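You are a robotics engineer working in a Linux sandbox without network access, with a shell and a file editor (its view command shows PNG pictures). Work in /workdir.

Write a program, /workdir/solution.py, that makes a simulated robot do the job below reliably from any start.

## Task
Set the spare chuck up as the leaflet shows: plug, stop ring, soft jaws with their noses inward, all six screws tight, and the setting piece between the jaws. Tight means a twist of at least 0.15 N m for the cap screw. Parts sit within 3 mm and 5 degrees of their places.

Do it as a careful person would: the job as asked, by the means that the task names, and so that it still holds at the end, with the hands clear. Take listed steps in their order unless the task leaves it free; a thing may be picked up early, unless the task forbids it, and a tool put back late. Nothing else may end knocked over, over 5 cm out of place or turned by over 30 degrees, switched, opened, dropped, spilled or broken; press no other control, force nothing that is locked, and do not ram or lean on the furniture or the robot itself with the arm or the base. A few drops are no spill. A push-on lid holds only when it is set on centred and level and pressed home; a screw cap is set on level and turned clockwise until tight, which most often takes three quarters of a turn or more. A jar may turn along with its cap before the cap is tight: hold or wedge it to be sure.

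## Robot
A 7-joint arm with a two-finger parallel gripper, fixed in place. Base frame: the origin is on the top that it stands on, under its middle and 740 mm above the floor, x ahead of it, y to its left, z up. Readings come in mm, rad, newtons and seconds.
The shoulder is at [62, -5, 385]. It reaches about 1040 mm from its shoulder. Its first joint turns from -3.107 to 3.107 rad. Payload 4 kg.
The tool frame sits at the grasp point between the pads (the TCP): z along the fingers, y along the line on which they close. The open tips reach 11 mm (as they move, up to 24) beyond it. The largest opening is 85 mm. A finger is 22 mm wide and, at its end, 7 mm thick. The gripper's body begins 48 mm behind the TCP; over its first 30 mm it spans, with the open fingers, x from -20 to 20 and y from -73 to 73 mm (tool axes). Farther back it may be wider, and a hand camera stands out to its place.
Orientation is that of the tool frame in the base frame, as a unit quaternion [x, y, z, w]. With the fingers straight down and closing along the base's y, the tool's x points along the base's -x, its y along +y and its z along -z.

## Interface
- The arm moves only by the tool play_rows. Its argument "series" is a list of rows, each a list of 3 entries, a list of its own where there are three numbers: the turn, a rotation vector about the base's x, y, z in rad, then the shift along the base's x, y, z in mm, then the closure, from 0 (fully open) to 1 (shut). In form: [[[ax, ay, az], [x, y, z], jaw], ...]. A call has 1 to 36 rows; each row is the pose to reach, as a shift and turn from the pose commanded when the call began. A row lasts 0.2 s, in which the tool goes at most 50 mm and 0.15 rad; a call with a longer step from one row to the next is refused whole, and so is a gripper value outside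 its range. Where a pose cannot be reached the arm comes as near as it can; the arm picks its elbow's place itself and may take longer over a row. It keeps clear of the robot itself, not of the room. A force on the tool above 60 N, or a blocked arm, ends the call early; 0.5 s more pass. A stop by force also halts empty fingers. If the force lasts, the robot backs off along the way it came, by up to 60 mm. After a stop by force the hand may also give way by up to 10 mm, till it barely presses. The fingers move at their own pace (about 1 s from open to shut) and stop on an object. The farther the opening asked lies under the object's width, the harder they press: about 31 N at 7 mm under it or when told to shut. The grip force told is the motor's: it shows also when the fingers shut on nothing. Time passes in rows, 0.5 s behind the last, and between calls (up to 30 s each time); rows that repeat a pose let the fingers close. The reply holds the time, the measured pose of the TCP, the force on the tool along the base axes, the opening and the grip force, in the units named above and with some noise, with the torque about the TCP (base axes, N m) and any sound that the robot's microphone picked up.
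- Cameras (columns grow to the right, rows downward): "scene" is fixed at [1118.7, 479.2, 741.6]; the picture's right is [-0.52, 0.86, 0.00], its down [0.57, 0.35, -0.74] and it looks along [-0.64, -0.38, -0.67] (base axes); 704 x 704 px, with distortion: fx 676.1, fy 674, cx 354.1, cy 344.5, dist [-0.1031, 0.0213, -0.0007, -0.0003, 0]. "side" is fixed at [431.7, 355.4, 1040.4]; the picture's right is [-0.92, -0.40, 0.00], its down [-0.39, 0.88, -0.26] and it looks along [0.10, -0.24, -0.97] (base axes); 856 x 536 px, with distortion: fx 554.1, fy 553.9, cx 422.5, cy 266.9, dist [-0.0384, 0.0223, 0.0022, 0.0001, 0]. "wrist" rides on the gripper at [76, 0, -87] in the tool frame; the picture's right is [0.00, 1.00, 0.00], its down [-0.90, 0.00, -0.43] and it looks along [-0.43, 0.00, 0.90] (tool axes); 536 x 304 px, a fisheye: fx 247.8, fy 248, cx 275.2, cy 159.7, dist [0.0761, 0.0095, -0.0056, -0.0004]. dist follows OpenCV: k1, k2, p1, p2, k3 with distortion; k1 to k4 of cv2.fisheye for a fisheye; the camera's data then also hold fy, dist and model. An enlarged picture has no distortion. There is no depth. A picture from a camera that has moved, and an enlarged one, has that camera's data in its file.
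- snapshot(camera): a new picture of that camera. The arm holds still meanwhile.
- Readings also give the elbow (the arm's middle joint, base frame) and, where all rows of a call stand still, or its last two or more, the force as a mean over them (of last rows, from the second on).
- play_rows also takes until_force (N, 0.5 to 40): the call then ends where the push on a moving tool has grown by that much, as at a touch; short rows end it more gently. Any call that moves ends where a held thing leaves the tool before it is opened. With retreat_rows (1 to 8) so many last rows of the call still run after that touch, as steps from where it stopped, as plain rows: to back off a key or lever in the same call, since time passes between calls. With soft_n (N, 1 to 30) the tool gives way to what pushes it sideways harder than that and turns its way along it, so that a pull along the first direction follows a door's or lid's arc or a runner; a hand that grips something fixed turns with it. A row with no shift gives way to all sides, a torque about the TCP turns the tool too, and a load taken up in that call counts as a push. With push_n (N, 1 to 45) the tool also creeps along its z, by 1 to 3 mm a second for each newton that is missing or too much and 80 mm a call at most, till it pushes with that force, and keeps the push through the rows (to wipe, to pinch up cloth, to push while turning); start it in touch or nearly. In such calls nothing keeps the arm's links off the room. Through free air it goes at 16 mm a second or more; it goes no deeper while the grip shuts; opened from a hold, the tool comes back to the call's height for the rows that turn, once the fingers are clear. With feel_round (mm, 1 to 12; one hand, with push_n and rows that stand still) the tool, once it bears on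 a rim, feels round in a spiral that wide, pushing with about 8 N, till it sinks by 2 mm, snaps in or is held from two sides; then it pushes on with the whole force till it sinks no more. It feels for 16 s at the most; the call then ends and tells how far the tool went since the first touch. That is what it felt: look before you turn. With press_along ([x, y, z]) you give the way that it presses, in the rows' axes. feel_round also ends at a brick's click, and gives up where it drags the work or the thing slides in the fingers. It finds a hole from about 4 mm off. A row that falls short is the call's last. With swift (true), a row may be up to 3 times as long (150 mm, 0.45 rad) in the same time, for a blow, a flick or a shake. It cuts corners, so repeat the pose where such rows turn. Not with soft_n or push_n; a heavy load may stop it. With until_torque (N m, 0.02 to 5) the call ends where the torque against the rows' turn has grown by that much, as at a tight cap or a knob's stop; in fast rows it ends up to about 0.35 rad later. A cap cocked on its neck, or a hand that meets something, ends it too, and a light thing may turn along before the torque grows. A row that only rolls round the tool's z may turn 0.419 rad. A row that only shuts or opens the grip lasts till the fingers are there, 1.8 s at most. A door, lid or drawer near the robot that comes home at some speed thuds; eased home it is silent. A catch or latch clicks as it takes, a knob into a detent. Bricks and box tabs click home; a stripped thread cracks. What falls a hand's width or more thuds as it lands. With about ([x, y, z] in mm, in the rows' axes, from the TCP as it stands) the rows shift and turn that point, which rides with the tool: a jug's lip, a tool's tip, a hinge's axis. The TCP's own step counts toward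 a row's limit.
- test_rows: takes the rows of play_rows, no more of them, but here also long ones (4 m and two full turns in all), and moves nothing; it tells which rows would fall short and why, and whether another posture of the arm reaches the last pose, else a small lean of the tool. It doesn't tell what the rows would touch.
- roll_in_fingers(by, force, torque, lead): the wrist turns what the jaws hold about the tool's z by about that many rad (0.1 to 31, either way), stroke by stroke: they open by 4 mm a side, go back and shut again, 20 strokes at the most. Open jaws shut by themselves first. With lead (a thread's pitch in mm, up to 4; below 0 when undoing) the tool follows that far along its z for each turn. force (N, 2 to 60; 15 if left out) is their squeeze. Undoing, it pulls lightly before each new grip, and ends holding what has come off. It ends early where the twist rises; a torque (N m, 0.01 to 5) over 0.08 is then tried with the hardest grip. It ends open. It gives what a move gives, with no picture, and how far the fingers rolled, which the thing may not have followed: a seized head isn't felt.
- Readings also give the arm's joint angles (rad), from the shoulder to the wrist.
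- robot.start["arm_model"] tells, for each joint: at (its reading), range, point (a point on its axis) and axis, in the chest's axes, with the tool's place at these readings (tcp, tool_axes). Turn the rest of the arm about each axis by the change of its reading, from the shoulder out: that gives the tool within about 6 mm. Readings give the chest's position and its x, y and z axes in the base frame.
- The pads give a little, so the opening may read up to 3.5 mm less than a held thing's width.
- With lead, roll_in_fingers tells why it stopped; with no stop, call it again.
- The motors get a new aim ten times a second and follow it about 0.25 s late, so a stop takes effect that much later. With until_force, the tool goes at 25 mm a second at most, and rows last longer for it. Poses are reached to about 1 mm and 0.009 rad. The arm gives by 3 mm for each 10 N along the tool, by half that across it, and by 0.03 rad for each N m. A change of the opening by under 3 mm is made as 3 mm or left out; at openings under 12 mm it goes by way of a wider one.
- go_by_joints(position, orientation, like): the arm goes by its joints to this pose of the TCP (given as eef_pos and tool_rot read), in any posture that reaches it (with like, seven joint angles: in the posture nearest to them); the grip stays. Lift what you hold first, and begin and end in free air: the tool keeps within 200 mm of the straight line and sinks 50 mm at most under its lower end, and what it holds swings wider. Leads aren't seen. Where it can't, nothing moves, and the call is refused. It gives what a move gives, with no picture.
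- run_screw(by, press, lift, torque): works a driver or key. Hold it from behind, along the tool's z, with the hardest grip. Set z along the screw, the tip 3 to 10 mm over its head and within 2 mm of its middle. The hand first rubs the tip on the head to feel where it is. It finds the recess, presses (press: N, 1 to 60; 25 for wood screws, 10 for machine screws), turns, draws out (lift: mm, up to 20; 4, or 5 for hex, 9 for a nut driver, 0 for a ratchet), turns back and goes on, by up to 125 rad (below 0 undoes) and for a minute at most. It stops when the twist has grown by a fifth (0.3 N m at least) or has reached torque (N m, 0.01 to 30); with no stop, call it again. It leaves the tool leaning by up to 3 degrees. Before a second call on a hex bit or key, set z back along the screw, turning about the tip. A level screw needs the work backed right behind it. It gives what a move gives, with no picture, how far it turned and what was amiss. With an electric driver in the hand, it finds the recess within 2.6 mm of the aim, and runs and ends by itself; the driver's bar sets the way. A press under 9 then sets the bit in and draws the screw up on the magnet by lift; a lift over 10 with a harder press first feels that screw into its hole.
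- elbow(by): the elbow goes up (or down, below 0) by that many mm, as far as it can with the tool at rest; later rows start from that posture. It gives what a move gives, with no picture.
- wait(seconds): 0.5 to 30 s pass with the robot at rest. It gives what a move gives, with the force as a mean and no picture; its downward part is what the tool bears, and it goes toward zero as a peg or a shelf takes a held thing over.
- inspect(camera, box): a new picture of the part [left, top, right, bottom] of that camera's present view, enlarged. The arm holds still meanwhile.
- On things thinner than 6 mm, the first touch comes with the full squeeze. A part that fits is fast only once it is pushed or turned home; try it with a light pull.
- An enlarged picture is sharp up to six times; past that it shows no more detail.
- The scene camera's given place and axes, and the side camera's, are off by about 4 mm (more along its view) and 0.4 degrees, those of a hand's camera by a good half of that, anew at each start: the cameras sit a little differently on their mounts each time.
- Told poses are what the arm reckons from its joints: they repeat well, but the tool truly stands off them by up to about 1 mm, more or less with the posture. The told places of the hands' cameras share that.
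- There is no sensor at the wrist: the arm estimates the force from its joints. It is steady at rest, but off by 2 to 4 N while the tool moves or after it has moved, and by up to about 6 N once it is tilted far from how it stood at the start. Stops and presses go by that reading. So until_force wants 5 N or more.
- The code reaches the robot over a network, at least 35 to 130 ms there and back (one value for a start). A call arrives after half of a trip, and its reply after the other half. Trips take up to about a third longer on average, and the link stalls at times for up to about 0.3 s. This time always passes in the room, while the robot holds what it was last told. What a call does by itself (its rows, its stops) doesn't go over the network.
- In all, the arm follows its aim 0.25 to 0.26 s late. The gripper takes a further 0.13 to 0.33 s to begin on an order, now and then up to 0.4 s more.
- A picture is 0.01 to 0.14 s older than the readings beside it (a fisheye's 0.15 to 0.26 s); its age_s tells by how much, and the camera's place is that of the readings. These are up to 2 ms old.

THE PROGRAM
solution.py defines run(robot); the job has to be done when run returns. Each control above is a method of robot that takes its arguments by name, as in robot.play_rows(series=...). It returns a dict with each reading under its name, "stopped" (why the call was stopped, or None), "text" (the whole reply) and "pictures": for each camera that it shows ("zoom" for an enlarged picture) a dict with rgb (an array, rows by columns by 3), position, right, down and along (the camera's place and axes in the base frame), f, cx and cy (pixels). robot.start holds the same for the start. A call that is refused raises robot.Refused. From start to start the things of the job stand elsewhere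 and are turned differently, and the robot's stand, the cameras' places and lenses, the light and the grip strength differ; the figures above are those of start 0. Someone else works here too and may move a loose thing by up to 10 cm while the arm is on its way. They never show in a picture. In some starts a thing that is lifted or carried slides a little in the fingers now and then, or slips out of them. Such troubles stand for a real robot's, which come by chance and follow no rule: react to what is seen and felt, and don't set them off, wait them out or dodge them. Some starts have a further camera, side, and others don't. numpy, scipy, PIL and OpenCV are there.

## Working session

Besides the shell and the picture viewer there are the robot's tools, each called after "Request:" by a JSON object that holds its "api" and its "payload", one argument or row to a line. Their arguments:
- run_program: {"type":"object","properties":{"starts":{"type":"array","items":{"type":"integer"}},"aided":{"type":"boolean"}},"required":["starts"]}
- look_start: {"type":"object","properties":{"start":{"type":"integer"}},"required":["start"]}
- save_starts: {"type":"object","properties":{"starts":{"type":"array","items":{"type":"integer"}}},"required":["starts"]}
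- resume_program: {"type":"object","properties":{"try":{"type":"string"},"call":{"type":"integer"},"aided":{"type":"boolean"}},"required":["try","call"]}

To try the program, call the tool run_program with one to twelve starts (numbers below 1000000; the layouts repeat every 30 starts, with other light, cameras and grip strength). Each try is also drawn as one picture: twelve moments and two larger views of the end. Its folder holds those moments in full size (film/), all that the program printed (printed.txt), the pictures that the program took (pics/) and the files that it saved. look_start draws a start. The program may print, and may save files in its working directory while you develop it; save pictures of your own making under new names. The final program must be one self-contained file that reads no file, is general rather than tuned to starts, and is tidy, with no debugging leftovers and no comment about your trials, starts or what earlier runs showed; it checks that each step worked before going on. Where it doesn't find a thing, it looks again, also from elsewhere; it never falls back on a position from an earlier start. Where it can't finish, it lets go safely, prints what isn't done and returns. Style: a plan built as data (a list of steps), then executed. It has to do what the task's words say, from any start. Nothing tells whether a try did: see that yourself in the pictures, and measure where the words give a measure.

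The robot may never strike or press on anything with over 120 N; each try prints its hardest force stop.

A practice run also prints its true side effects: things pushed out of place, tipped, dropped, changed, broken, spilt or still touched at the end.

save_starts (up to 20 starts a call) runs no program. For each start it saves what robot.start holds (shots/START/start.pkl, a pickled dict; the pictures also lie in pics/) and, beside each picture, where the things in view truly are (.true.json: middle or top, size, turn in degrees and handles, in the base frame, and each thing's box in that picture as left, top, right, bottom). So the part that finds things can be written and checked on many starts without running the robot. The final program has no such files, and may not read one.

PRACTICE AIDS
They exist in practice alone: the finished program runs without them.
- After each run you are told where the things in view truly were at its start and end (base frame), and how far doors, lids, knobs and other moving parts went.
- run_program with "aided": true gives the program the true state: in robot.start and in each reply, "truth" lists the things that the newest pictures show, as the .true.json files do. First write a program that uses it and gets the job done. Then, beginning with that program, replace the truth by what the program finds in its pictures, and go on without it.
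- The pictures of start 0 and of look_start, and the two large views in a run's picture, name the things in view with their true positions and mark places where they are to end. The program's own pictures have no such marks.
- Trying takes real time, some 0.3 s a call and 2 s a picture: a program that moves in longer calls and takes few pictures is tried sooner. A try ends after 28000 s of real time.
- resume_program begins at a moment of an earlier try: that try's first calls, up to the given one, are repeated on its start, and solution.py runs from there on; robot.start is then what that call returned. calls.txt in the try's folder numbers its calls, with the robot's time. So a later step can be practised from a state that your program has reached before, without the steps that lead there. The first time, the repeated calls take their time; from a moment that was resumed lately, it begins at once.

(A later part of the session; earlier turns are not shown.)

```bash
cd /workdir; cat src/g_handling.py
```

```text
# ---------------------------------------------------------------- handling

Load = namedtuple("Load", "stance hold")
OFFSETS = 0.9 * np.array([0 * X, X, -X, Y, -Y, 2 * X, -2 * X])


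class Mover:
    """Moves the hand and its load over the bench."""

    def __init__(self, robot):
        self.arm = Arm(robot)
        self.home = self.arm.aim
        self.bench = Bench(level(*self.home[:2, 3], 0))
        self.load = None
        self.astray = None                         # the last known place of a thing that has gone missing

    @property
    def held(self):
        """The pose of what the fingers hold."""
        return self.arm.tool @ inverse(self.load.hold.tool)

    def correct_hold(self, tool):
        """Takes in that the tool has this pose in the frame of the held thing."""
        self.load = self.load._replace(hold=self.load.hold._replace(tool=tool))

    def check_grip(self):
        if self.load and self.arm.opening < self.load.hold.width - 4:
            (stance, hold), self.astray, self.load = self.load, carry(self.held, self.load.stance.anchor), None
            self.arm.grip(hold.width + 7)
            raise Slip(f"the {stance.name} slipped out of the fingers")

    def expect_free(self, stopped):
        """Checks that a move met nothing and lost nothing."""
        if stopped:
            self.arm.rest()
        self.check_grip()
        if stopped:
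            raise Trouble(f"the arm was stopped: {stopped}")

    def outline(self):
        """Points all over the hand and its load, in the tool frame."""
        points = hand_points(self.arm.opening)
        if self.load:
            points = np.vstack([points, carry(inverse(self.load.hold.tool), self.load.stance.shape.points[::3])])
        return points

    def raised(self, tool, height, nearly=False):
        """The pose drawn back until the hand and its load are at that height, or None if that cannot be done.

        With `nearly` it will do if the arm comes as near to it as it can.
        """
        points, bodies, linkage = self.outline(), self.bench.bodies(), self.arm.linkage
        rise = height - carry(tool, points)[:, 2].min()
        if rise <= 2 or nearly:
            return tool if rise <= 2 else shifted(tool, rise * Z)
        inward = unit((linkage.shoulder - tool[:3, 3]) * (1, 1, 0))
        room = min(clearance(carry(tool, points), bodies) - 1, 5)
        for way in (Z, -tool[:3, 2], Z + 0.5 * inward, Z - 0.5 * inward):
            path = [shifted(tool, share * rise * way / max(way[2], 0.3)) for share in (0.25, 0.5, 0.75, 1)]
            if all(linkage.posture(step) is not None and clearance(carry(step, points), bodies) > room for step in path):
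                return path[-1]
        return None

    def free_between(self, first, last):
        """Whether a move from one set of joint angles to another keeps clear of everything."""
        points, bodies, linkage = self.outline(), self.bench.bodies(), self.arm.linkage
        least = min(POLE_GAP, linkage.pole_gap(*linkage.links(first)[:2])) - 10
        for joints in np.linspace(first, last, 6 + int(25 * np.abs(last - first).max())):
            hand = carry(linkage.forward(joints), points)
            if hand[:, 2].min() < 44 or clearance(hand, bodies) < 10 or linkage.pole_gap(*linkage.links(joints)[:2]) < least:
                return False
        return True

    def ways(self, goal):
        """Ways to a pose or to one over it, the lowest and plainest first: where to rise to, and where to go from there."""
        halts = [pose(carry(self.bench.frame, (0, 60, 280)), hand_axes(yaw * DEG)) for yaw in range(0, 360, 60)]
        for nearly, between_ends in itertools.product((False, True), ([[]], [[halt] for halt in halts])):
            for height in (0, CARRYING_HEIGHT, 70, 100, 128, 150, 180, 230, 290, 350):
                start, end = self.raised(self.arm.aim, height, nearly), self.raised(goal, height)
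                if start is not None and end is not None:
                    yield from ((start, [*halt, end]) for halt in between_ends)

    def cross(self, goal):
        """Goes to a pose, or to one over it, no higher than it takes to pass what stands between; tells whether it could."""
        arm = self.arm
        for start, poses in self.ways(goal):
            postures = [arm.linkage.posture(tool) for tool in poses]
            if all(joints is not None for joints in postures) and all(
                    map(self.free_between, [arm.linkage.follow(arm.joints, start), *postures], postures)):
                if start is not arm.aim:
                    self.expect_free(arm.move(start))
                for tool, joints in zip(poses, postures):
                    self.expect_free(arm.swing_to(tool, joints))
                return True
        return False

    def travel(self, goal):
        if not self.cross(goal):
            raise Trouble("there is no free way for the hand")
        if gap(self.arm.aim, goal)[0] > 0.01:
            self.expect_free(self.arm.move(goal, rests=1))

    def bring(self, goal):
        """Travels with a load, low and over bare bench as far as may be, so that it would land flat if it slipped."""
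        arm, (stance, hold) = self.arm, self.load
        middle = carry(inverse(hold.tool), stance.shape.middle)
        start, end = carry(arm.aim, middle), carry(goal, middle)
        if np.linalg.norm((end - start)[:2]) > 80 and carry(self.held, stance.shape.corners)[:, 2].min() < 80:
            for place in self.bench.route(start, end, stance.half.max()):
                height = CARRYING_HEIGHT - carry(goal, self.outline())[:, 2].min()
                halt = shifted(goal, (place - end) * (1, 1, 0) + height * Z)
                if arm.linkage.posture(halt, spare=15) is not None:
                    self.cross(halt)
        self.travel(goal)

    def overlook(self, point, distance):
        """A wide picture of the bench round a point, from the hand's camera; None if the arm cannot get there."""
        arm, bodies, options = self.arm, self.bench.bodies(), []
        for tilt, yaw in itertools.product((25, 10, 40, -5), range(0, 360, 30)):
            camera = pose(axes=hand_axes(yaw * DEG, tilt * DEG)) @ arm.mount
            tool = pose(point - distance * camera[:3, 2], camera[:3, :3]) @ inverse(arm.mount)
            joints = arm.linkage.posture(tool, spare=15)
            if joints is not None and clearance(carry(tool, hand_points(85)), bodies, 25) >= 25:
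                options.append((np.abs(joints - arm.joints).max() + abs(tilt - 25) / 10, tool))
        for _, tool in sorted(options, key=lambda option: option[0])[:12:4]:
            with contextlib.suppress(Trouble):
                self.travel(tool)
                arm.grip(85)
                return arm.look(point, 0.65 * distance)
        return None


class Handler(Mover):
    """Finds, takes and sets down things."""

    def __init__(self, robot):
        super().__init__(robot)
        self.missing = {}                          # for each name, the last places where such a thing was lost
        self.hemmed_in = []                        # sightings that the hand cannot get at just now
        self.tried = []                            # poses for a grip that were aimed at since the last thing was fitted

    def close_look(self, sighting):
        return self.arm.look(carry(sighting.pose, sighting.stance.shape.middle), sighting.stance.shape.radius + 18)

    def search(self, name, point, distance):
        """Looks round a point from above and notes the thing if it is there, however it lies."""
        bench, bodies = self.bench, self.bench.bodies()
        point = np.array([*point[:2], min(terrain(point, bodies), FACE)])
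        wide = self.overlook(point, distance)
        if wide is None:
            return
        for hole in bench.free_holes(name):
            if np.linalg.norm((anchor(hole) - point)[:2]) < 90:
                fit = pin_down(self.close_look(hole), hole.stance, footing(hole.stance, hole.pose), 5, bodies)
                if fit.quality > SURE_FIT:
                    bench.note(Sighting(hole.stance, fit.pose, 1 + fit.quality))
                    return
        peaks = [peak for stance in stances_of(name) for peak in edge_peaks(wide, stance, point, 0.6 * distance, bodies)]
        tried, best = [], Sighting(None, None, FAIR_FIT)
        for peak in sorted(peaks, key=lambda peak: np.linalg.norm((anchor(peak) - point)[:2]) / 1500 - peak.score):
            if len(tried) == 7 or best.score > SURE_FIT + 0.1:
                break
            if bench.is_news(wide, peak) and all(np.linalg.norm((anchor(peak) - other)[:2]) > 16 for other in tried):
                tried.append(anchor(peak))
                view = self.close_look(peak)
                found = identify(view, peak, bodies)
                found = found._replace(score=found.score - 0.12 * bench.doubts(found))
                if found.score > best.score and bench.is_news(view, found):
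                    best = found
        if best.stance:
            bench.note(best._replace(score=1 + best.score, fallen=True))

    def lookouts(self, name):
        """Points from which to look for a thing: where one was lost, its holder, then all over the bench."""
        lost = self.missing.get(name, [])[::-1] + [anchor(hole) for hole in self.bench.free_holes(name)[:1]]
        spread = [carry(self.bench.frame, (x, y, 0)) for x in (0, 170, -170, 340, -340) for y in (130, -100)]
        return lost + sorted(spread, key=lambda point: min((np.linalg.norm(point - place) for place in lost), default=0))

    def dislodge(self, sighting):
        """Pushes a thing that the fingers cannot get round into the open."""
        arm = self.arm
        push = choose_push(arm.linkage, sighting, self.bench.bodies(without=[sighting]))
        if push:
            start, end = push
            arm.grip(0)
            self.travel(backed(start, STAND_OFF))
            self.bench.forget(sighting)
            if not arm.feel_to(start):
                arm.feel_to(end, force=10)
            self.astray = anchor(sighting) + (arm.tool - start)[:3, 3]
            self.expect_free(arm.move(backed(arm.aim, STAND_OFF)))

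    def candidates(self, name):
        """Sightings of the thing, for as long as more can be found; one that has gone astray is sought first."""
        lookouts, pushes, self.hemmed_in = self.lookouts(name), 3, []
        while True:
            if self.astray is not None:
                point, self.astray = self.astray, None
                self.missing[name] = [place for place in self.missing.get(name, []) if np.linalg.norm(place - point) > 60] + [point]
                self.search(name, point, 280)
            known = [seen for seen in self.bench.known(name) if not among(seen, self.hemmed_in)]
            if known:
                yield known[0]
            elif self.hemmed_in and pushes:
                pushes -= 1
                self.dislodge(self.hemmed_in.pop(0))
            elif lookouts:
                self.search(name, lookouts.pop(0), 340)
            else:
                return

    def disown(self, sighting):
        """Takes in that the thing is not as it was sighted."""
        self.bench.mistakes.append(sighting)
        self.astray = anchor(sighting)

    def examine(self, sighting):
        """A close look at a sighting, which is corrected, or dropped if the thing is not there."""
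        stance, view = sighting.stance, self.close_look(sighting)
        self.bench.forget(sighting)
        bodies, fallen = self.bench.bodies(), sighting.fallen or stance in TOPPLED
        fit = pin_down(view, stance, footing(stance, sighting.pose), min(stance.half.min() + 1, 14), bodies)
        found = Sighting(stance, fit.pose, fit.quality)
        if found.score < 0.85 if fallen else FAIR_FIT < found.score < SURE_FIT:
            found = max(found, identify(view, sighting, bodies), key=lambda seen: seen.score + 0.05 * (seen is found))
        if found.score < FAIR_FIT or not self.bench.is_news(view, found):
            self.disown(sighting)
            return None
        found = found._replace(score=1 + found.score, fallen=fallen)
        self.bench.note(found)
        return found

    def plan_hold(self, sighting, seat, failed):
        """The thing's pose, a hold on it and the most direct target that the hold serves, or None."""
        arm, bench, bodies = self.arm, self.bench, self.bench.bodies(without=[sighting])

        def leads_on(target):
            there = Sighting(target.stance, target.place, 0)
            return choose_hold(arm.linkage, there, bench.advances(there, seat, arm.linkage), bodies, arm.aim) is not None

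        direct, indirect = bench.advances(sighting, seat, arm.linkage), filter(leads_on, bench.clearings(sighting, arm.linkage))
        missed_before = sighting.stance.quarters and bench.doubts(sighting)
        targets = itertools.chain(indirect, direct) if missed_before else itertools.chain(direct, indirect)
        return choose_hold(arm.linkage, sighting, targets, bodies, arm.aim, failed)

    def approach(self, sighting, seat):
        """Brings the open hand over a thing. Gives its exact sighting, a hold and the target served, or None."""
        arm, failed = self.arm, self.tried
        for looks in range(5):
            plan = self.plan_hold(sighting, seat, failed)
            if plan is None:
                self.hemmed_in.append(sighting)
                return None
            place, hold, target = plan
            stand_off, self.tried = backed(place @ hold.tool, STAND_OFF), [*failed, place @ hold.tool]
            distance, angle = gap(arm.aim, stand_off)
            if looks and distance < 20 * looks and angle < 20 * DEG:
                self.bench.forget(sighting)
                return sighting._replace(pose=place), hold, target
            self.travel(stand_off)
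            arm.grip(hold.opening)
            sighting = self.examine(sighting)
            if sighting is None:
                return None
        self.bench.forget(sighting)
        return None

    def take(self, sighting, hold):
        arm, stance = self.arm, sighting.stance
        tool = sighting.pose @ hold.tool
        if abs(arm.opening - hold.opening) > 3:
            arm.grip(hold.opening)
        if gap(arm.aim, backed(tool, STAND_OFF))[1] > 3 * DEG:
            self.expect_free(arm.move(backed(tool, STAND_OFF)))
        touched = arm.feel_to(backed(tool, 32), tool)
        if not touched:
            arm.grip(0)
        if touched or not -3.5 < arm.opening - hold.width < 2:
            arm.grip(hold.opening)
            arm.move(backed(tool, STAND_OFF))
            self.disown(sighting)
            raise Trouble(f"the fingers did not get hold of the {stance.name}")
        self.load = Load(stance, hold._replace(tool=hold.tool @ pose((inverse(tool) @ arm.tool)[:3, 3] * (1, 0, 1))))
        lowest = carry(sighting.pose, stance.shape.corners)[:, 2].min()
        self.expect_free(arm.move(shifted(tool, np.clip(CARRYING_HEIGHT - lowest, 25, 40) * Z), speed=75))

    def fetch(self, name, seat):
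        """Gets a thing of that name into the fingers, held so that it can be put on the seat."""
        if self.load and best_variant(self.arm.linkage, seat, self.load.hold, self.bench.bodies()) is not None:
            return seat
        if self.load:
            self.put_aside()
        for sighting in itertools.islice(self.candidates(name), 12):
            found = self.approach(sighting, seat)
            if found:
                sighting, hold, target = found
                self.take(sighting, hold)
                if target.place is seat.place:
                    return target
                self.bench.note(Sighting(target.stance, self.set_down(target), 2, True))
        raise Trouble(f"no {name} was found that the hand can take")

    def put_aside(self):
        """Sets what the fingers hold down on a free spot."""
        linkage, (stance, hold) = self.arm.linkage, self.load
        for spot, other in itertools.product(self.bench.free_spots(Sighting(stance, self.held, 0), linkage), stances_of(stance.name)):
            target = Seat(other, level(*spot) @ other.rest, 24, 6, 6, 8)
            if best_variant(linkage, target, hold, self.bench.bodies()) is not None:
                self.bench.note(Sighting(other, self.set_down(target), 2, True))
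                return

    def check_hold(self):
        """Measures how the thing lies in the fingers."""
        arm, stance = self.arm, self.load.stance
        view = arm.look(carry(self.held, stance.shape.middle), stance.shape.radius + 12)
        self.check_grip()
        fit, point = fit_in_fingers(view, stance.shape, self.held, arm.tool), carry(self.held, stance.anchor)
        if fit.quality > FAIR_FIT:
            turn = rotvec((fit.pose @ inverse(self.held))[:3, :3])
            slide = likeliest_slide(view, point, carry(fit.pose, stance.anchor) - point, 45 / stance.shape.radius)
            place = shifted(turned(self.held, turn if np.linalg.norm(turn) > 2.5 * DEG else turn / 2, point), slide)
            self.correct_hold(inverse(place) @ arm.tool)

    def set_down(self, seat):
        """Puts what the fingers hold on the seat and lets go. Gives the pose meant."""
        arm, (stance, hold) = self.arm, self.load
        place = best_variant(arm.linkage, seat, hold, self.bench.bodies())
        if place is None:
            raise Trouble(f"the {stance.name} is not held so that it can be set down")

        def over(height, offset=np.zeros(3)):
            tool = shifted(place, height * Z) @ self.load.hold.tool
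            return shifted(tool, rot((heading(tool[:3, 1]) - np.pi / 2) * Z) @ offset)

        try:
            self.bring(over(seat.entry + 13))
            for offset in OFFSETS:
                if stance is not KEY_IN_STAND:
                    self.check_hold()
                if arm.linkage.posture(over(seat.drop), spare=-2) is None:
                    raise Trouble(f"the {stance.name} has turned in the fingers")
                self.expect_free(arm.move(over(seat.entry + 13, offset), over(seat.entry + 4, offset), speed=40, rests=1))
                arm.feel_to(over(seat.drop or -2.5, offset), force=8, speed=15)
                self.check_grip()
                if (self.held - place)[2, 3] < seat.drop + seat.play:
                    break
                self.expect_free(arm.move(over(seat.entry + 13, offset), rests=1))
            else:
                raise Trouble(f"the {stance.name} does not go into its place")
        except Slip:
            if np.linalg.norm((self.astray - carry(place, stance.anchor))[:2]) > 15:
                raise
        self.load = self.astray = None
        arm.grip(hold.width + 7)
        self.expect_free(arm.move(shifted(arm.aim, STAND_OFF * Z), rests=1))
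        return place

    def confirm(self, seat, place):
        """Checks that a thing that was set down sits in its place; if it does not, it counts as loose again."""
        arm, shape, bodies = self.arm, seat.stance.shape, self.bench.bodies()
        for lift in (0, 25):
            if lift:
                self.expect_free(arm.move(shifted(arm.aim, lift * Z)))
                arm.grip(85)
            view = self.close_look(Sighting(seat.stance, place, 1))
            guesses = [place, *best_guesses(view, shape, [place], grid(X, Y, 5, 0.7), 1.0, [*view.screens, *bodies])]
            fit = best_fit(refine(view, shape, guess, NEARLY_LEVEL, screens=bodies) for guess in guesses)
            miss, ray = (fit.pose - place)[:3, 3], unit(place[:3, 3] - view.eye)
            near = np.linalg.norm(miss - 0.6 * (miss @ ray) * ray) < seat.play
            upright = angle_between(fit.pose[:3, 2], Z) < 3 * DEG and not (shape is SCREW and shank_shows(view, place, bodies))
            if fit.quality > FAIR_FIT and near and upright:
                self.bench.fitted.append(Sighting(seat.stance, place, 2))
                self.tried = []
                return
        self.bench.note(Sighting(seat.stance, place, 2, True))
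        raise Trouble(f"the {seat.stance.name} does not sit in its place")
```

```bash
cd /workdir; cat src/f_planning.py; cat src/b_things.py
```

```text
# ---------------------------------------------------------------- what stands where, and how to take hold of it

STAND_OFF = 45.0                                   # from where the hand looks at a thing to where it grips it
CARRYING_HEIGHT = 52.0                             # of a load's underside: just over the loose parts
TILTS = [0] + [sign * degrees for degrees in (6, 12, 18, 24, 30, 38, 46, 54) for sign in (1, -1)]

# A way to hold a thing: the tool's pose in the thing's frame, the width gripped, the opening to come in with,
# and a rank that is higher for a poorer hold.
Hold = namedtuple("Hold", "tool width opening rank")

# Where a thing is to go, in which stance: it is guided over the last `entry` mm, let go `drop` mm over its place,
# and has to end within `play` mm of it. `turns` counts the turns about the vertical that are as good as this one.
Seat = namedtuple("Seat", "stance place turns entry drop play")


def variants(shape, place, turns):
    return [turned(place, 2 * np.pi * k / turns * Z, carry(place, shape.middle * Z)) for k in range(turns)]


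@functools.cache
def holds(stance):
    """All ways to hold a thing that rests like this; the pads close level and may lean along their width."""
    found = []
    for (rank, grip), degrees in itertools.product(enumerate(stance.grips), TILTS):
        if abs(degrees) > grip.lean:
            continue
        tilt = degrees * DEG
        sine, cosine = abs(np.sin(tilt)), np.cos(tilt)
        from_end = max((grip.depth - 11 * sine) / cosine, 0.6 * grip.depth)
        off_middle = np.sign(tilt) * (11 - (grip.depth - from_end * cosine) / max(sine, 1e-6))
        for way in grip.ways or np.arange(24) * 15 * DEG:
            axes = hand_axes(way - np.pi / 2, tilt)
            tool = pose(carry(stance.rest, grip.point) + axes @ (off_middle, 0, from_end - tip_reach(grip.width)), axes)
            opening = min(grip.width + (9 if grip.width < 15 else 14), 85)
            found.append(Hold(inverse(stance.rest) @ tool, grip.width, opening, 4 * rank))
    return found


def backed(tool, distance):
    return shifted(tool, -distance * tool[:3, 2])


def strain(linkage, tool):
    """How awkward a pose is for the arm; infinite where it is out of reach."""
    joints, tilt = linkage.posture(tool), angle_between(-Z, tool[:3, 2]) / DEG
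    if joints is None or tilt > max(TILTS) + 3:
        return np.inf
    return tilt / (6 if tool[2, 0] > 0 else 8) + max(tilt - 38, 0) / 2 + 8 * max(0.6 - joints[3], joints[3] - 2.48, 0) + 0.3 * abs(joints[6]) + abs(joints[2])


def crowding(linkage, stations, bodies, least=0.8):
    """How tight it is for the hand at these (pose, opening); infinite where it has less than the least room or does not reach."""
    hand = np.vstack([carry(tool, hand_points(opening)) for tool, opening in stations])
    room = clearance(hand, bodies, 10)
    if min(room, hand[:, 2].min()) < least or any(linkage.posture(tool) is None for tool, _ in stations[1:]):
        return np.inf
    return (10 - room) ** 2 / 25


def cheapest(options, rough_cost, further_cost):
    """The option with the least sum of two costs, or None; the second is only worked out where it can matter."""
    best, least = None, np.inf
    for cost, option in sorted(((rough_cost(option), option) for option in options), key=lambda entry: entry[0]):
        if cost >= least:
            break
        cost += further_cost(option)
        if cost < least:
            best, least = option, cost
    return best


def best_variant(linkage, seat, hold, bodies, least=-0.5):
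    """The turn of the seat that is handiest with this hold and leaves the hand the least room, or None."""
    def tool(place, height):
        return shifted(place, (seat.drop + height) * Z) @ hold.tool

    return cheapest(variants(seat.stance.shape, seat.place, seat.turns), lambda place: strain(linkage, tool(place, 0)), lambda place: crowding(
        linkage, [(tool(place, 0), hold.width), (tool(place, 0), hold.width + 7), (tool(place, STAND_OFF), hold.width + 7)], bodies, least))


def choose_hold(linkage, sighting, seats, bodies, near, failed=()):
    """The first of the seats that some hold serves: the thing's pose, the handiest such hold and that seat, or None.

    Holds that are turned like the pose `near` are preferred, and those like the `failed` poses are shunned.
    """
    def reluctance(tool):
        failures = sum(distance < 30 and angle < 20 * DEG for distance, angle in (gap(tool, other) for other in failed))
        return 0.5 * min(gap(tool, near)[1], 1) + (0, 3, 10, np.inf)[min(failures, 3)]

    stance = sighting.stance
    places = variants(stance.shape, sighting.pose, 2 if stance.quarters and stance.turns == 2 else 1)
    options = list(itertools.product(places, holds(stance)))
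    tools = [place @ hold.tool for place, hold in options]
    ranks = [hold.rank + strain(linkage, tool) + reluctance(tool) for tool, (_, hold) in zip(tools, options)]

    @functools.cache
    def taking(at):
        tool, hold = tools[at], options[at][1]
        return crowding(linkage, [(tool, hold.opening), (tool, hold.width), (backed(tool, 15), hold.opening),
                                  (backed(tool, STAND_OFF), hold.opening), (shifted(tool, 40 * Z), hold.width)], bodies)

    def placing(at, seat):
        hold = options[at][1]
        place = best_variant(linkage, seat, hold, bodies, 0.8) if taking(at) < np.inf else None
        return np.inf if place is None else 0.4 * strain(linkage, shifted(place, seat.drop * Z) @ hold.tool)

    usable = [at for at in np.argsort(ranks) if ranks[at] < np.inf]
    for seat in seats if any(taking(at) < np.inf for at in usable) else ():
        best = cheapest(usable, ranks.__getitem__, lambda at: taking(at) + placing(at, seat))
        if best is not None:
            return (*options[best], seat)
    return None


def choose_push(linkage, sighting, bodies):
    """Where the shut fingers start and end a push that brings a thing out into the open, or None."""
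    shape = sighting.stance.shape
    points, middle = carry(sighting.pose, shape.points[::3]), carry(sighting.pose, shape.middle)
    floor, surroundings = points[:, 2].min(), grid(X, Y, shape.radius + 14, 4)

    def frees(angle, length):
        ground = terrain(middle + length * towards(angle) + surroundings, bodies)
        path = np.vstack([points + share * length * towards(angle) + 2 * Z for share in np.linspace(0, 1, 9)])
        return np.ptp(ground) < 2 and clearance(path, bodies) > -1.5

    def ends(push):
        (angle, length), turn, tilt, aside = push
        way, axes = towards(angle), hand_axes(angle + turn * DEG, tilt * DEG)
        tips = box((-11, -7, tip_reach(0) - 12), (11, 7, tip_reach(0))) @ axes.T
        start = middle + (((points - middle) @ way).min() - (tips @ way).max() - 3) * way + aside * np.cross(Z, way)
        start[2] = floor + 2.5 - tips[:, 2].min()
        return pose(start, axes), pose(start + length * way, axes)

    def tightness(push):
        first, last = ends(push)
        return crowding(linkage, [(between(first, last, share), 0) for share in np.linspace(0, 1, 7)]
                        + [(backed(tool, distance), 0) for tool in (first, last) for distance in (15, STAND_OFF)], bodies)

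    moves = [(degrees * DEG, length) for degrees in range(0, 360, 10) for length in (25, 40, 60, 85, 120) if frees(degrees * DEG, length)]
    push = cheapest(itertools.product(moves, (0, 90, 180, 270), (0, 18, -18, 36, -36), (0, 5, -5, 9, -9)),
                    lambda push: push[0][1] / 6 + abs(push[3]) / 3 + strain(linkage, ends(push)[0]), tightness)
    return push and ends(push)


def among(sighting, others):
    return any(sighting is other for other in others)


class Bench:
    """What is known of the things on the bench. Its frame lies under the chuck, with y towards the front edge."""

    def __init__(self, frame):
        self.frame = frame
        self.fixed = [Solid(corners) for corners in ROBOT_STAND]
        self.fitted, self.loose = [], []
        self.in_holes = []                         # the screws and the key, as they stand in their holders
        self.mistakes = []                         # sightings that a closer look or a grip did not bear out

    def bodies(self, without=()):
        others = [seen for seen in self.fitted + self.loose if not among(seen, without)]
        return self.fixed + [body for seen in others for body in seen.stance.shape.bodies(seen.pose)]

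    def known(self, name):
        """The sightings of things with this name, the surest first."""
        return sorted((seen for seen in self.loose if seen.stance.name == name), key=lambda seen: -seen.score)

    def on_bench(self, point):
        x, y, _ = carry(inverse(self.frame), point)
        return abs(x) < 520 and -245 < y < 270

    def is_news(self, view, sighting):
        """Whether a sighting lies on the bench, and not on the line of sight of a like thing that is known already."""
        point = anchor(sighting)
        return self.on_bench(point) and all(
            np.linalg.norm(view.project(anchor(seen)) - view.project(point)) > seen.stance.half.min() * view.scale(point)
            for seen in self.fitted + self.loose if seen.stance.name == sighting.stance.name)

    def doubts(self, sighting):
        """How often a like sighting has proved wrong."""
        return sum(seen.stance is sighting.stance and np.linalg.norm(anchor(seen) - anchor(sighting)) < 12 for seen in self.mistakes)

    def free_holes(self, name):
        """The places in the thing's holder in which none is known to stand."""
        bodies = self.bodies()
        return [hole for hole in self.in_holes if hole.stance.name == name and clearance(anchor(hole)[None], bodies) > 0]

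    def forget(self, sighting):
        self.loose = [seen for seen in self.loose if seen is not sighting]

    def note(self, sighting):
        """Takes in a sighting, unless a surer one fills its place."""
        def covers(one, other):
            top = carry(inverse(footing(other.stance, other.pose)) @ footing(one.stance, one.pose), one.stance.top)
            return (np.abs(top[:, :2]) < 0.8 * other.stance.half).all(axis=1).any()

        def piled(one, other):
            return max(one.score, other.score) > 1 and min(one.score, other.score) > 0.45 and apart(one.pose, other.pose) > 14

        rivals = [seen for seen in self.loose if (covers(seen, sighting) or covers(sighting, seen)) and not piled(seen, sighting)]
        if all(seen.score < sighting.score for seen in rivals):
            self.loose = [seen for seen in self.loose if not among(seen, rivals)] + [sighting]

    def scan(self, view, stances):
        """Notes the things that a wide picture shows on the bench."""
        for stance in stances:
            for sighting in sightings(view, stance, self.frame[:3, 3], 600, self.bodies(without=self.known(stance.name))):
                middle = carry(sighting.pose, stance.shape.middle)
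                if sighting.score > 0.42 and self.on_bench(middle) and clearance(middle[None], self.fixed) > 2:
                    self.note(sighting)

    def free_spots(self, sighting, linkage):
        """Places with room to put a thing down and grip it anew, the handiest first."""
        bodies, room = self.bodies(without=[sighting]), sighting.stance.shape.radius + 25
        spots = [carry(self.frame, (x, y, 0)) for x in range(-340, 341, 40) for y in range(-120, 121, 40)]
        rooms = [clearance(spot + np.array([5 * Z, 60 * Z]), bodies, room + 40) for spot in spots]
        costs = [abs(np.linalg.norm((spot - linkage.shoulder)[:2]) - 560) + 0.3 * np.linalg.norm(spot - anchor(sighting)) - 2 * free
                 for spot, free in zip(spots, rooms)]
        return [spots[at] for at in np.argsort(costs) if rooms[at] > room]

    def advances(self, sighting, seat, linkage):
        """Places that bring a thing on: free spots where it stands a quarter turn more upright, or else its seat."""
        stances = [stance for stance in stances_of(sighting.stance.name) if stance.quarters == sighting.stance.quarters - 1]
        if not stances:
            return [seat, seat._replace(drop=seat.drop + 7)] if seat.entry > seat.drop + 10 else [seat]
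        return [Seat(stance, level(*spot) @ stance.rest, 24, drop, drop, 8)
                for drop, spot, stance in itertools.product((0, 6, 12), self.free_spots(sighting, linkage)[:5:2], stances)]

    def clearings(self, sighting, linkage):
        """Free spots to which a thing may be moved as it lies, to be gripped anew."""
        stances = stances_of(sighting.stance.name)
        stance = sighting.stance if sighting.stance in stances else stances[0]
        for drop, spot, aside in itertools.product((0, 6), self.free_spots(sighting, linkage)[:5:2], (60, -60, 0, 100, -100, 180)):
            yaw = heading(linkage.shoulder - spot) - heading(stance.rest[:3, 2]) + aside * DEG
            yield Seat(stance, level(*spot, yaw) @ stance.rest, 1, drop, drop, 8)

    def route(self, start, end, radius):
        """Up to two places by which to carry a load, so that it is over bare bench for as much of the way as may be."""
        bodies, footprint = self.bodies(), np.vstack([np.zeros(3), circle((0, 0, 0), radius, 6)[0]])

        def risk(first, last):
            points = line(first, last, 10)[0]
            uneven = np.ptp(terrain(points[:, None] + footprint, bodies), axis=1)
            return (3 + np.minimum(uneven, 30) + 30 * (carry(inverse(self.frame), points)[:, 1] > FRONT_MARGIN)).sum()

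        start, end = start * (1, 1, 0), end * (1, 1, 0)
        feet = [foot for reach in (80, 115, 150) for foot in circle(end, reach, 12)[0]
                if terrain(circle(foot, radius + 20, 16)[0], bodies).max() < 15]
        routes = [[foot] if not aside else [(start + foot) / 2 + aside * np.cross(Z, unit(foot - start)), foot]
                  for foot in feet for aside in (0, 45, -45, 90, -90)]
        return min([[], *routes], key=lambda route: 15 * len(route) + sum(map(risk, [start, *route], [*route, end]))
                   + (200 if not route and terrain(end, bodies) > CARRYING_HEIGHT else 0))

# ---------------------------------------------------------------- the things of the job

FACE, MASTER_TOP, JAW_TOP = 70.0, 79.0, 107.0      # heights on the chuck
JAW_RADIUS = 58.0                                  # from the chuck's axis to the middle of a seated jaw
JAW_HOLES = (-12.0, 16.0)                          # along a jaw, whose nose points to -x
THIRDS = [2 * np.pi * k / 3 for k in range(3)]
BLOCK_HOLES = [(x, y) for x in (-32, 0, 32) for y in (-18, 18)]
HOLE_FLOOR = 6.0                                   # of the holes in the screw block and in the key's stand


def thrice(marks):
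    return [(points @ rot(third * Z).T, tangents @ rot(third * Z).T) for third in THIRDS for points, tangents in marks]


def arc(radius, height, start, end):
    points, tangents = circle((0, 0, height), radius, 90)
    kept = slice(round(start / 4), round(end / 4))
    return points[kept], tangents[kept]


def rounded_box(low, high, radius):
    bulges = [unit(np.array(way, float)) for way in itertools.product((0, 1), repeat=3) if any(way)]
    return np.vstack([box(np.add(low, radius * (1 - bulge)), np.subtract(high, radius * (1 - bulge))) for bulge in bulges])


CHUCK_BODIES = [lathe((85, 10), (85, FACE - 2), (83, FACE))] + [
    box((JAW_RADIUS - 30, -15, FACE), (JAW_RADIUS + 30, 15, MASTER_TOP)) @ rot(third * Z).T for third in THIRDS]
CHUCK_MARKS = ([circle((JAW_RADIUS + x, 0, MASTER_TOP), 4.0, 20) for x in JAW_HOLES]
               + [line((JAW_RADIUS + a, y, MASTER_TOP), (JAW_RADIUS + b, y, MASTER_TOP), 3)
                  for y in (-15, 15) for a, b in ((-28, -3), (8, 29))]
               + [line((JAW_RADIUS + 30, 5 * y, MASTER_TOP), (JAW_RADIUS + 30, 15 * y, MASTER_TOP), 3) for y in (-1, 1)]
               + [circle((-66.1, 0, FACE + 0.5), 3.85, 16), arc(83, FACE, 20, 100)])
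CHUCK = Shape(CHUCK_BODIES, thrice(CHUCK_MARKS + [arc(24, FACE, 0, 120)]), outlined=0)
PLATE = Shape([box((-100, -100, 0), (100, 100, 10)), CHUCK_BODIES[0]], spacing=5)
BLOCK = Shape([box((-57.8, -31.8, 0), (57.8, 31.8, 20))], spacing=3)
KEY_STAND = Shape([box((-28.2, -22.2, 0), (28.2, 22.2, 40))], [circle((0, 0, 40), 4.6, 20)])
PLUG = Shape([lathe((22.5, 0), (23, 0.5), (23, 15.5), (22.5, 16)), lathe((8, 16), (8, 29), (7, 30), sides=24)])
RING = Shape([lathe((24, 0), (25, 1), (25, 15), (24, 16))], [circle((0, 0, 16), 9.3)], [circle((0, 0, 0), 9.3)])
JAW = Shape([prism([(x, side * y) for x, y in ((29.85, 14.85), (-21.9, 14.85), (-29.85, 6.9)) for side in (1, -1)], 0.15, 27.85)],
            [circle((x, 0, 28), 7.8) for x in JAW_HOLES], [circle((x, 0, 0), 4.5, 16) for x in JAW_HOLES])
SCREW = Shape([lathe((6.5, 25), (6.5, 32.7), sides=32), lathe((3, 0), (4, 1), (4, 25), sides=24)],
              [circle((0, 0, 33), 3.3, 18)], spacing=1.0)
PIECE = Shape([lathe((26.25, 0), (27.75, 1.5), (27.75, 38.5), (26.25, 40))])
KEY = Shape([rounded_box((-37.8, -8.85, 94), (37.8, 8.85, 116), 4.3), lathe((3.46, 0), (3.46, 94), sides=6)], creases=False)

# Behind the leaflet stand cartons and a wall; they are given in the bench's frame, whose y points to the front edge.
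BACKDROP = [Solid(box((-900, -400, 0), (900, -250, 100))), Solid(box((-900, -700, 0), (900, -400, 1200)))]
FRONT_MARGIN = 170.0                               # nothing is carried nearer to the front edge than this y

# The leaflet is a leaning board; its origin lies in the middle of its lower edge.
LEAFLET = Solid([(x, y, z) for x in (-215, 215) for y, z in ((-4, 0), (130, 268), (195, 0))])
LEAFLET_SPOTS = [(colour, np.array([(x, z / 2, z) for x, z in spots])) for colour, spots in (
    ("brass", [(-50, 66), (-60, 64), (-40, 64), (152, 57), (-15, 112), (51, 81)]),
    ("red", [(50, 184), (36, 184), (64, 184), (85, 231)]),
    ("steel", [(x, z) for x in range(-200, 201, 40) for z in (5, 120)]))] + [
    ("bench", np.array([(x, -10, 0) for x in range(-200, 201, 20)]))]

# The pads close on `point` of a thing across `width`, with their lowest corner `depth` below that point.
# `ways` are the headings of the closing line on the thing as it rests, or None where any will do.
# `lean` is how far the fingers may lean from the vertical, in degrees.
Grip = namedtuple("Grip", "point width depth ways lean", defaults=[54])
ACROSS, ALONG = (np.pi / 2, -np.pi / 2), (0, np.pi)


class Stance:
    """One way in which a thing rests.

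    `turns` counts the turns about the vertical that leave its look as it was; `tipped` is its turn from upright, in degrees.
    It is looked for on tops up to the height `ceiling`, by the colour at its `anchor`, which is mostly where it is gripped.
    """

    def __init__(self, name, shape, colour, turns, grips=(), tipped=(0, 0, 0), floor=0.0, ceiling=115, anchor=None):
        self.name, self.shape, self.colour, self.turns, self.grips = name, shape, colour, turns, grips
        self.quarters, self.ceiling = round(np.linalg.norm(tipped) / 90), ceiling
        axes = rot(np.multiply(tipped, DEG))
        corners = shape.corners @ axes.T
        low, high = corners.min(axis=0), corners.max(axis=0)
        self.rest = pose((*-(low + high)[:2] / 2, floor - low[2]), axes)
        self.half = (high - low)[:2] / 2
        self.anchor = np.array(anchor or (grips[0].point if grips else shape.middle), float)
        self.top = self.seen_from_above()
        spokes = circle((0, 0, 0), 1)[0]
        reach = (carry(self.rest, shape.corners) @ spokes.T).max(axis=0)[:, None]
        self.rim = spokes * (1.2 * reach + 3) + self.top[:, 2].mean() * Z
        self.ground = spokes * (reach + 25)

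    def seen_from_above(self):
        """Points spread over the upper surface."""
        points = np.array([(x, y, 0) for x in np.linspace(-0.8, 0.8, 7) for y in np.linspace(-0.75, 0.75, 5)]) * (*self.half, 0)
        heights = terrain(points, self.shape.bodies(self.rest))
        return (points + heights[:, None] * Z)[heights > 0]


CHUCK_BODY = Stance("chuck", Shape(CHUCK_BODIES[:1], spacing=5), "steel", np.inf, floor=10)
CHUCK_BODY.rim, CHUCK_BODY.ground = circle((0, 0, 0), 135)[0], circle((0, 0, 0), 170)[0]       # clear of its plate
WHOLE_CHUCK = Stance("chuck", CHUCK, "steel", 3, floor=10)
BASE_PLATE = Stance("base plate", PLATE, "black", 4)
SCREW_BLOCK = Stance("screw block", BLOCK, "blue", 2)
STAND = Stance("key stand", KEY_STAND, "blue", 2)
KEY_IN_STAND = Stance("key", KEY, "orange", 2, [Grip((0, 0, 105), 18, 21, ACROSS, lean=0)], floor=HOLE_FLOOR)
SCREW_IN_BLOCK = Stance("screw", SCREW, "black", np.inf, [Grip((0, 0, 29.5), 13, 5, None)], floor=HOLE_FLOOR)
AS_LAID_OUT = [
    Stance("setting piece", PIECE, "brass", np.inf, [Grip((0, 0, 32), 55, 9, None)]),
    Stance("stop ring", RING, "red", np.inf, [Grip((0, 0, 11), 50, 6, None)]),
    Stance("soft jaw", JAW, "steel", 1, [Grip((1, 0, 18), 30, 12, ACROSS), Grip((0, 0, 20), 60, 9, ALONG)]),
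    Stance("plug", PLUG, "black", np.inf, [Grip((0, 0, 24), 16, 6.5, None), Grip((0, 0, 11), 46, 6, None)]),
]
TOPPLED = [
    Stance("setting piece", PIECE, "brass", 2, [Grip((0, 0, 22), 55, 14, ACROSS), Grip((0, 0, 20), 40, 10, ALONG)], (0, 90, 0)),
    Stance("stop ring", RING, "red", 2, [Grip((0, 0, 10), 50, 12, ACROSS), Grip((-16, 0, 8), 16, 7, ALONG)], (0, 90, 0)),
    *[Stance("soft jaw", JAW, "steel", 1, [Grip((0, 0, 18), 60, 10, ALONG), Grip((1, 0, 14), 28, 10, ACROSS)], (side, 0, 0)) for side in (90, -90)],
    Stance("soft jaw", JAW, "steel", 1, [Grip((0, 0, 18), 30, 12, ACROSS)], (0, 90, 0)),
    Stance("soft jaw", JAW, "steel", 1, [Grip((0, 0, 12), 60, 10, ALONG), Grip((1, 0, 12), 30, 10, ACROSS)], (180, 0, 0)),
    Stance("plug", PLUG, "black", 1, [Grip((0, 0, 10), 46, 12, ACROSS)], (0, 90, 0)),
    *[Stance("plug", PLUG, "black", 1, [Grip((0, 0, 8), 46, 10, ACROSS)], (0, angle, 0)) for angle in (137, 180)],
    Stance("screw", SCREW, "black", 1, [Grip((0, 0, 29), 13, 5, ACROSS), Grip((0, 0, 16.5), 33, 3, ALONG, lean=30),
                                        Grip((0, 0, 23), 13, 4.4, ACROSS, lean=6), Grip((0, 0, 35), 13, 5.6, ACROSS, lean=6)], (0, 84, 0)),
    Stance("key", KEY, "orange", 1, [Grip((0, 0, 105), 76, 7, ALONG), Grip((0, 0, 75), 6.5, 5, ALONG, lean=18)], (87, 0, 0)),
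    Stance("screw", SCREW, "black", np.inf, [Grip((0, 0, 29.5), 13, 5, None)], ceiling=25),
    Stance("screw", SCREW, "black", np.inf, [Grip((0, 0, 7), 8, 7, None)], (180, 0, 0), ceiling=25),
    Stance("key", KEY, "orange", 2, [Grip((0, 0, 22), 6.5, 10, None)], (180, 0, 0), ceiling=25, anchor=(0, 0, 105)),
]


def stances_of(name):
    """The ways in which a thing may rest on a level top."""
    return [stance for stance in AS_LAID_OUT + TOPPLED if stance.name == name]
```

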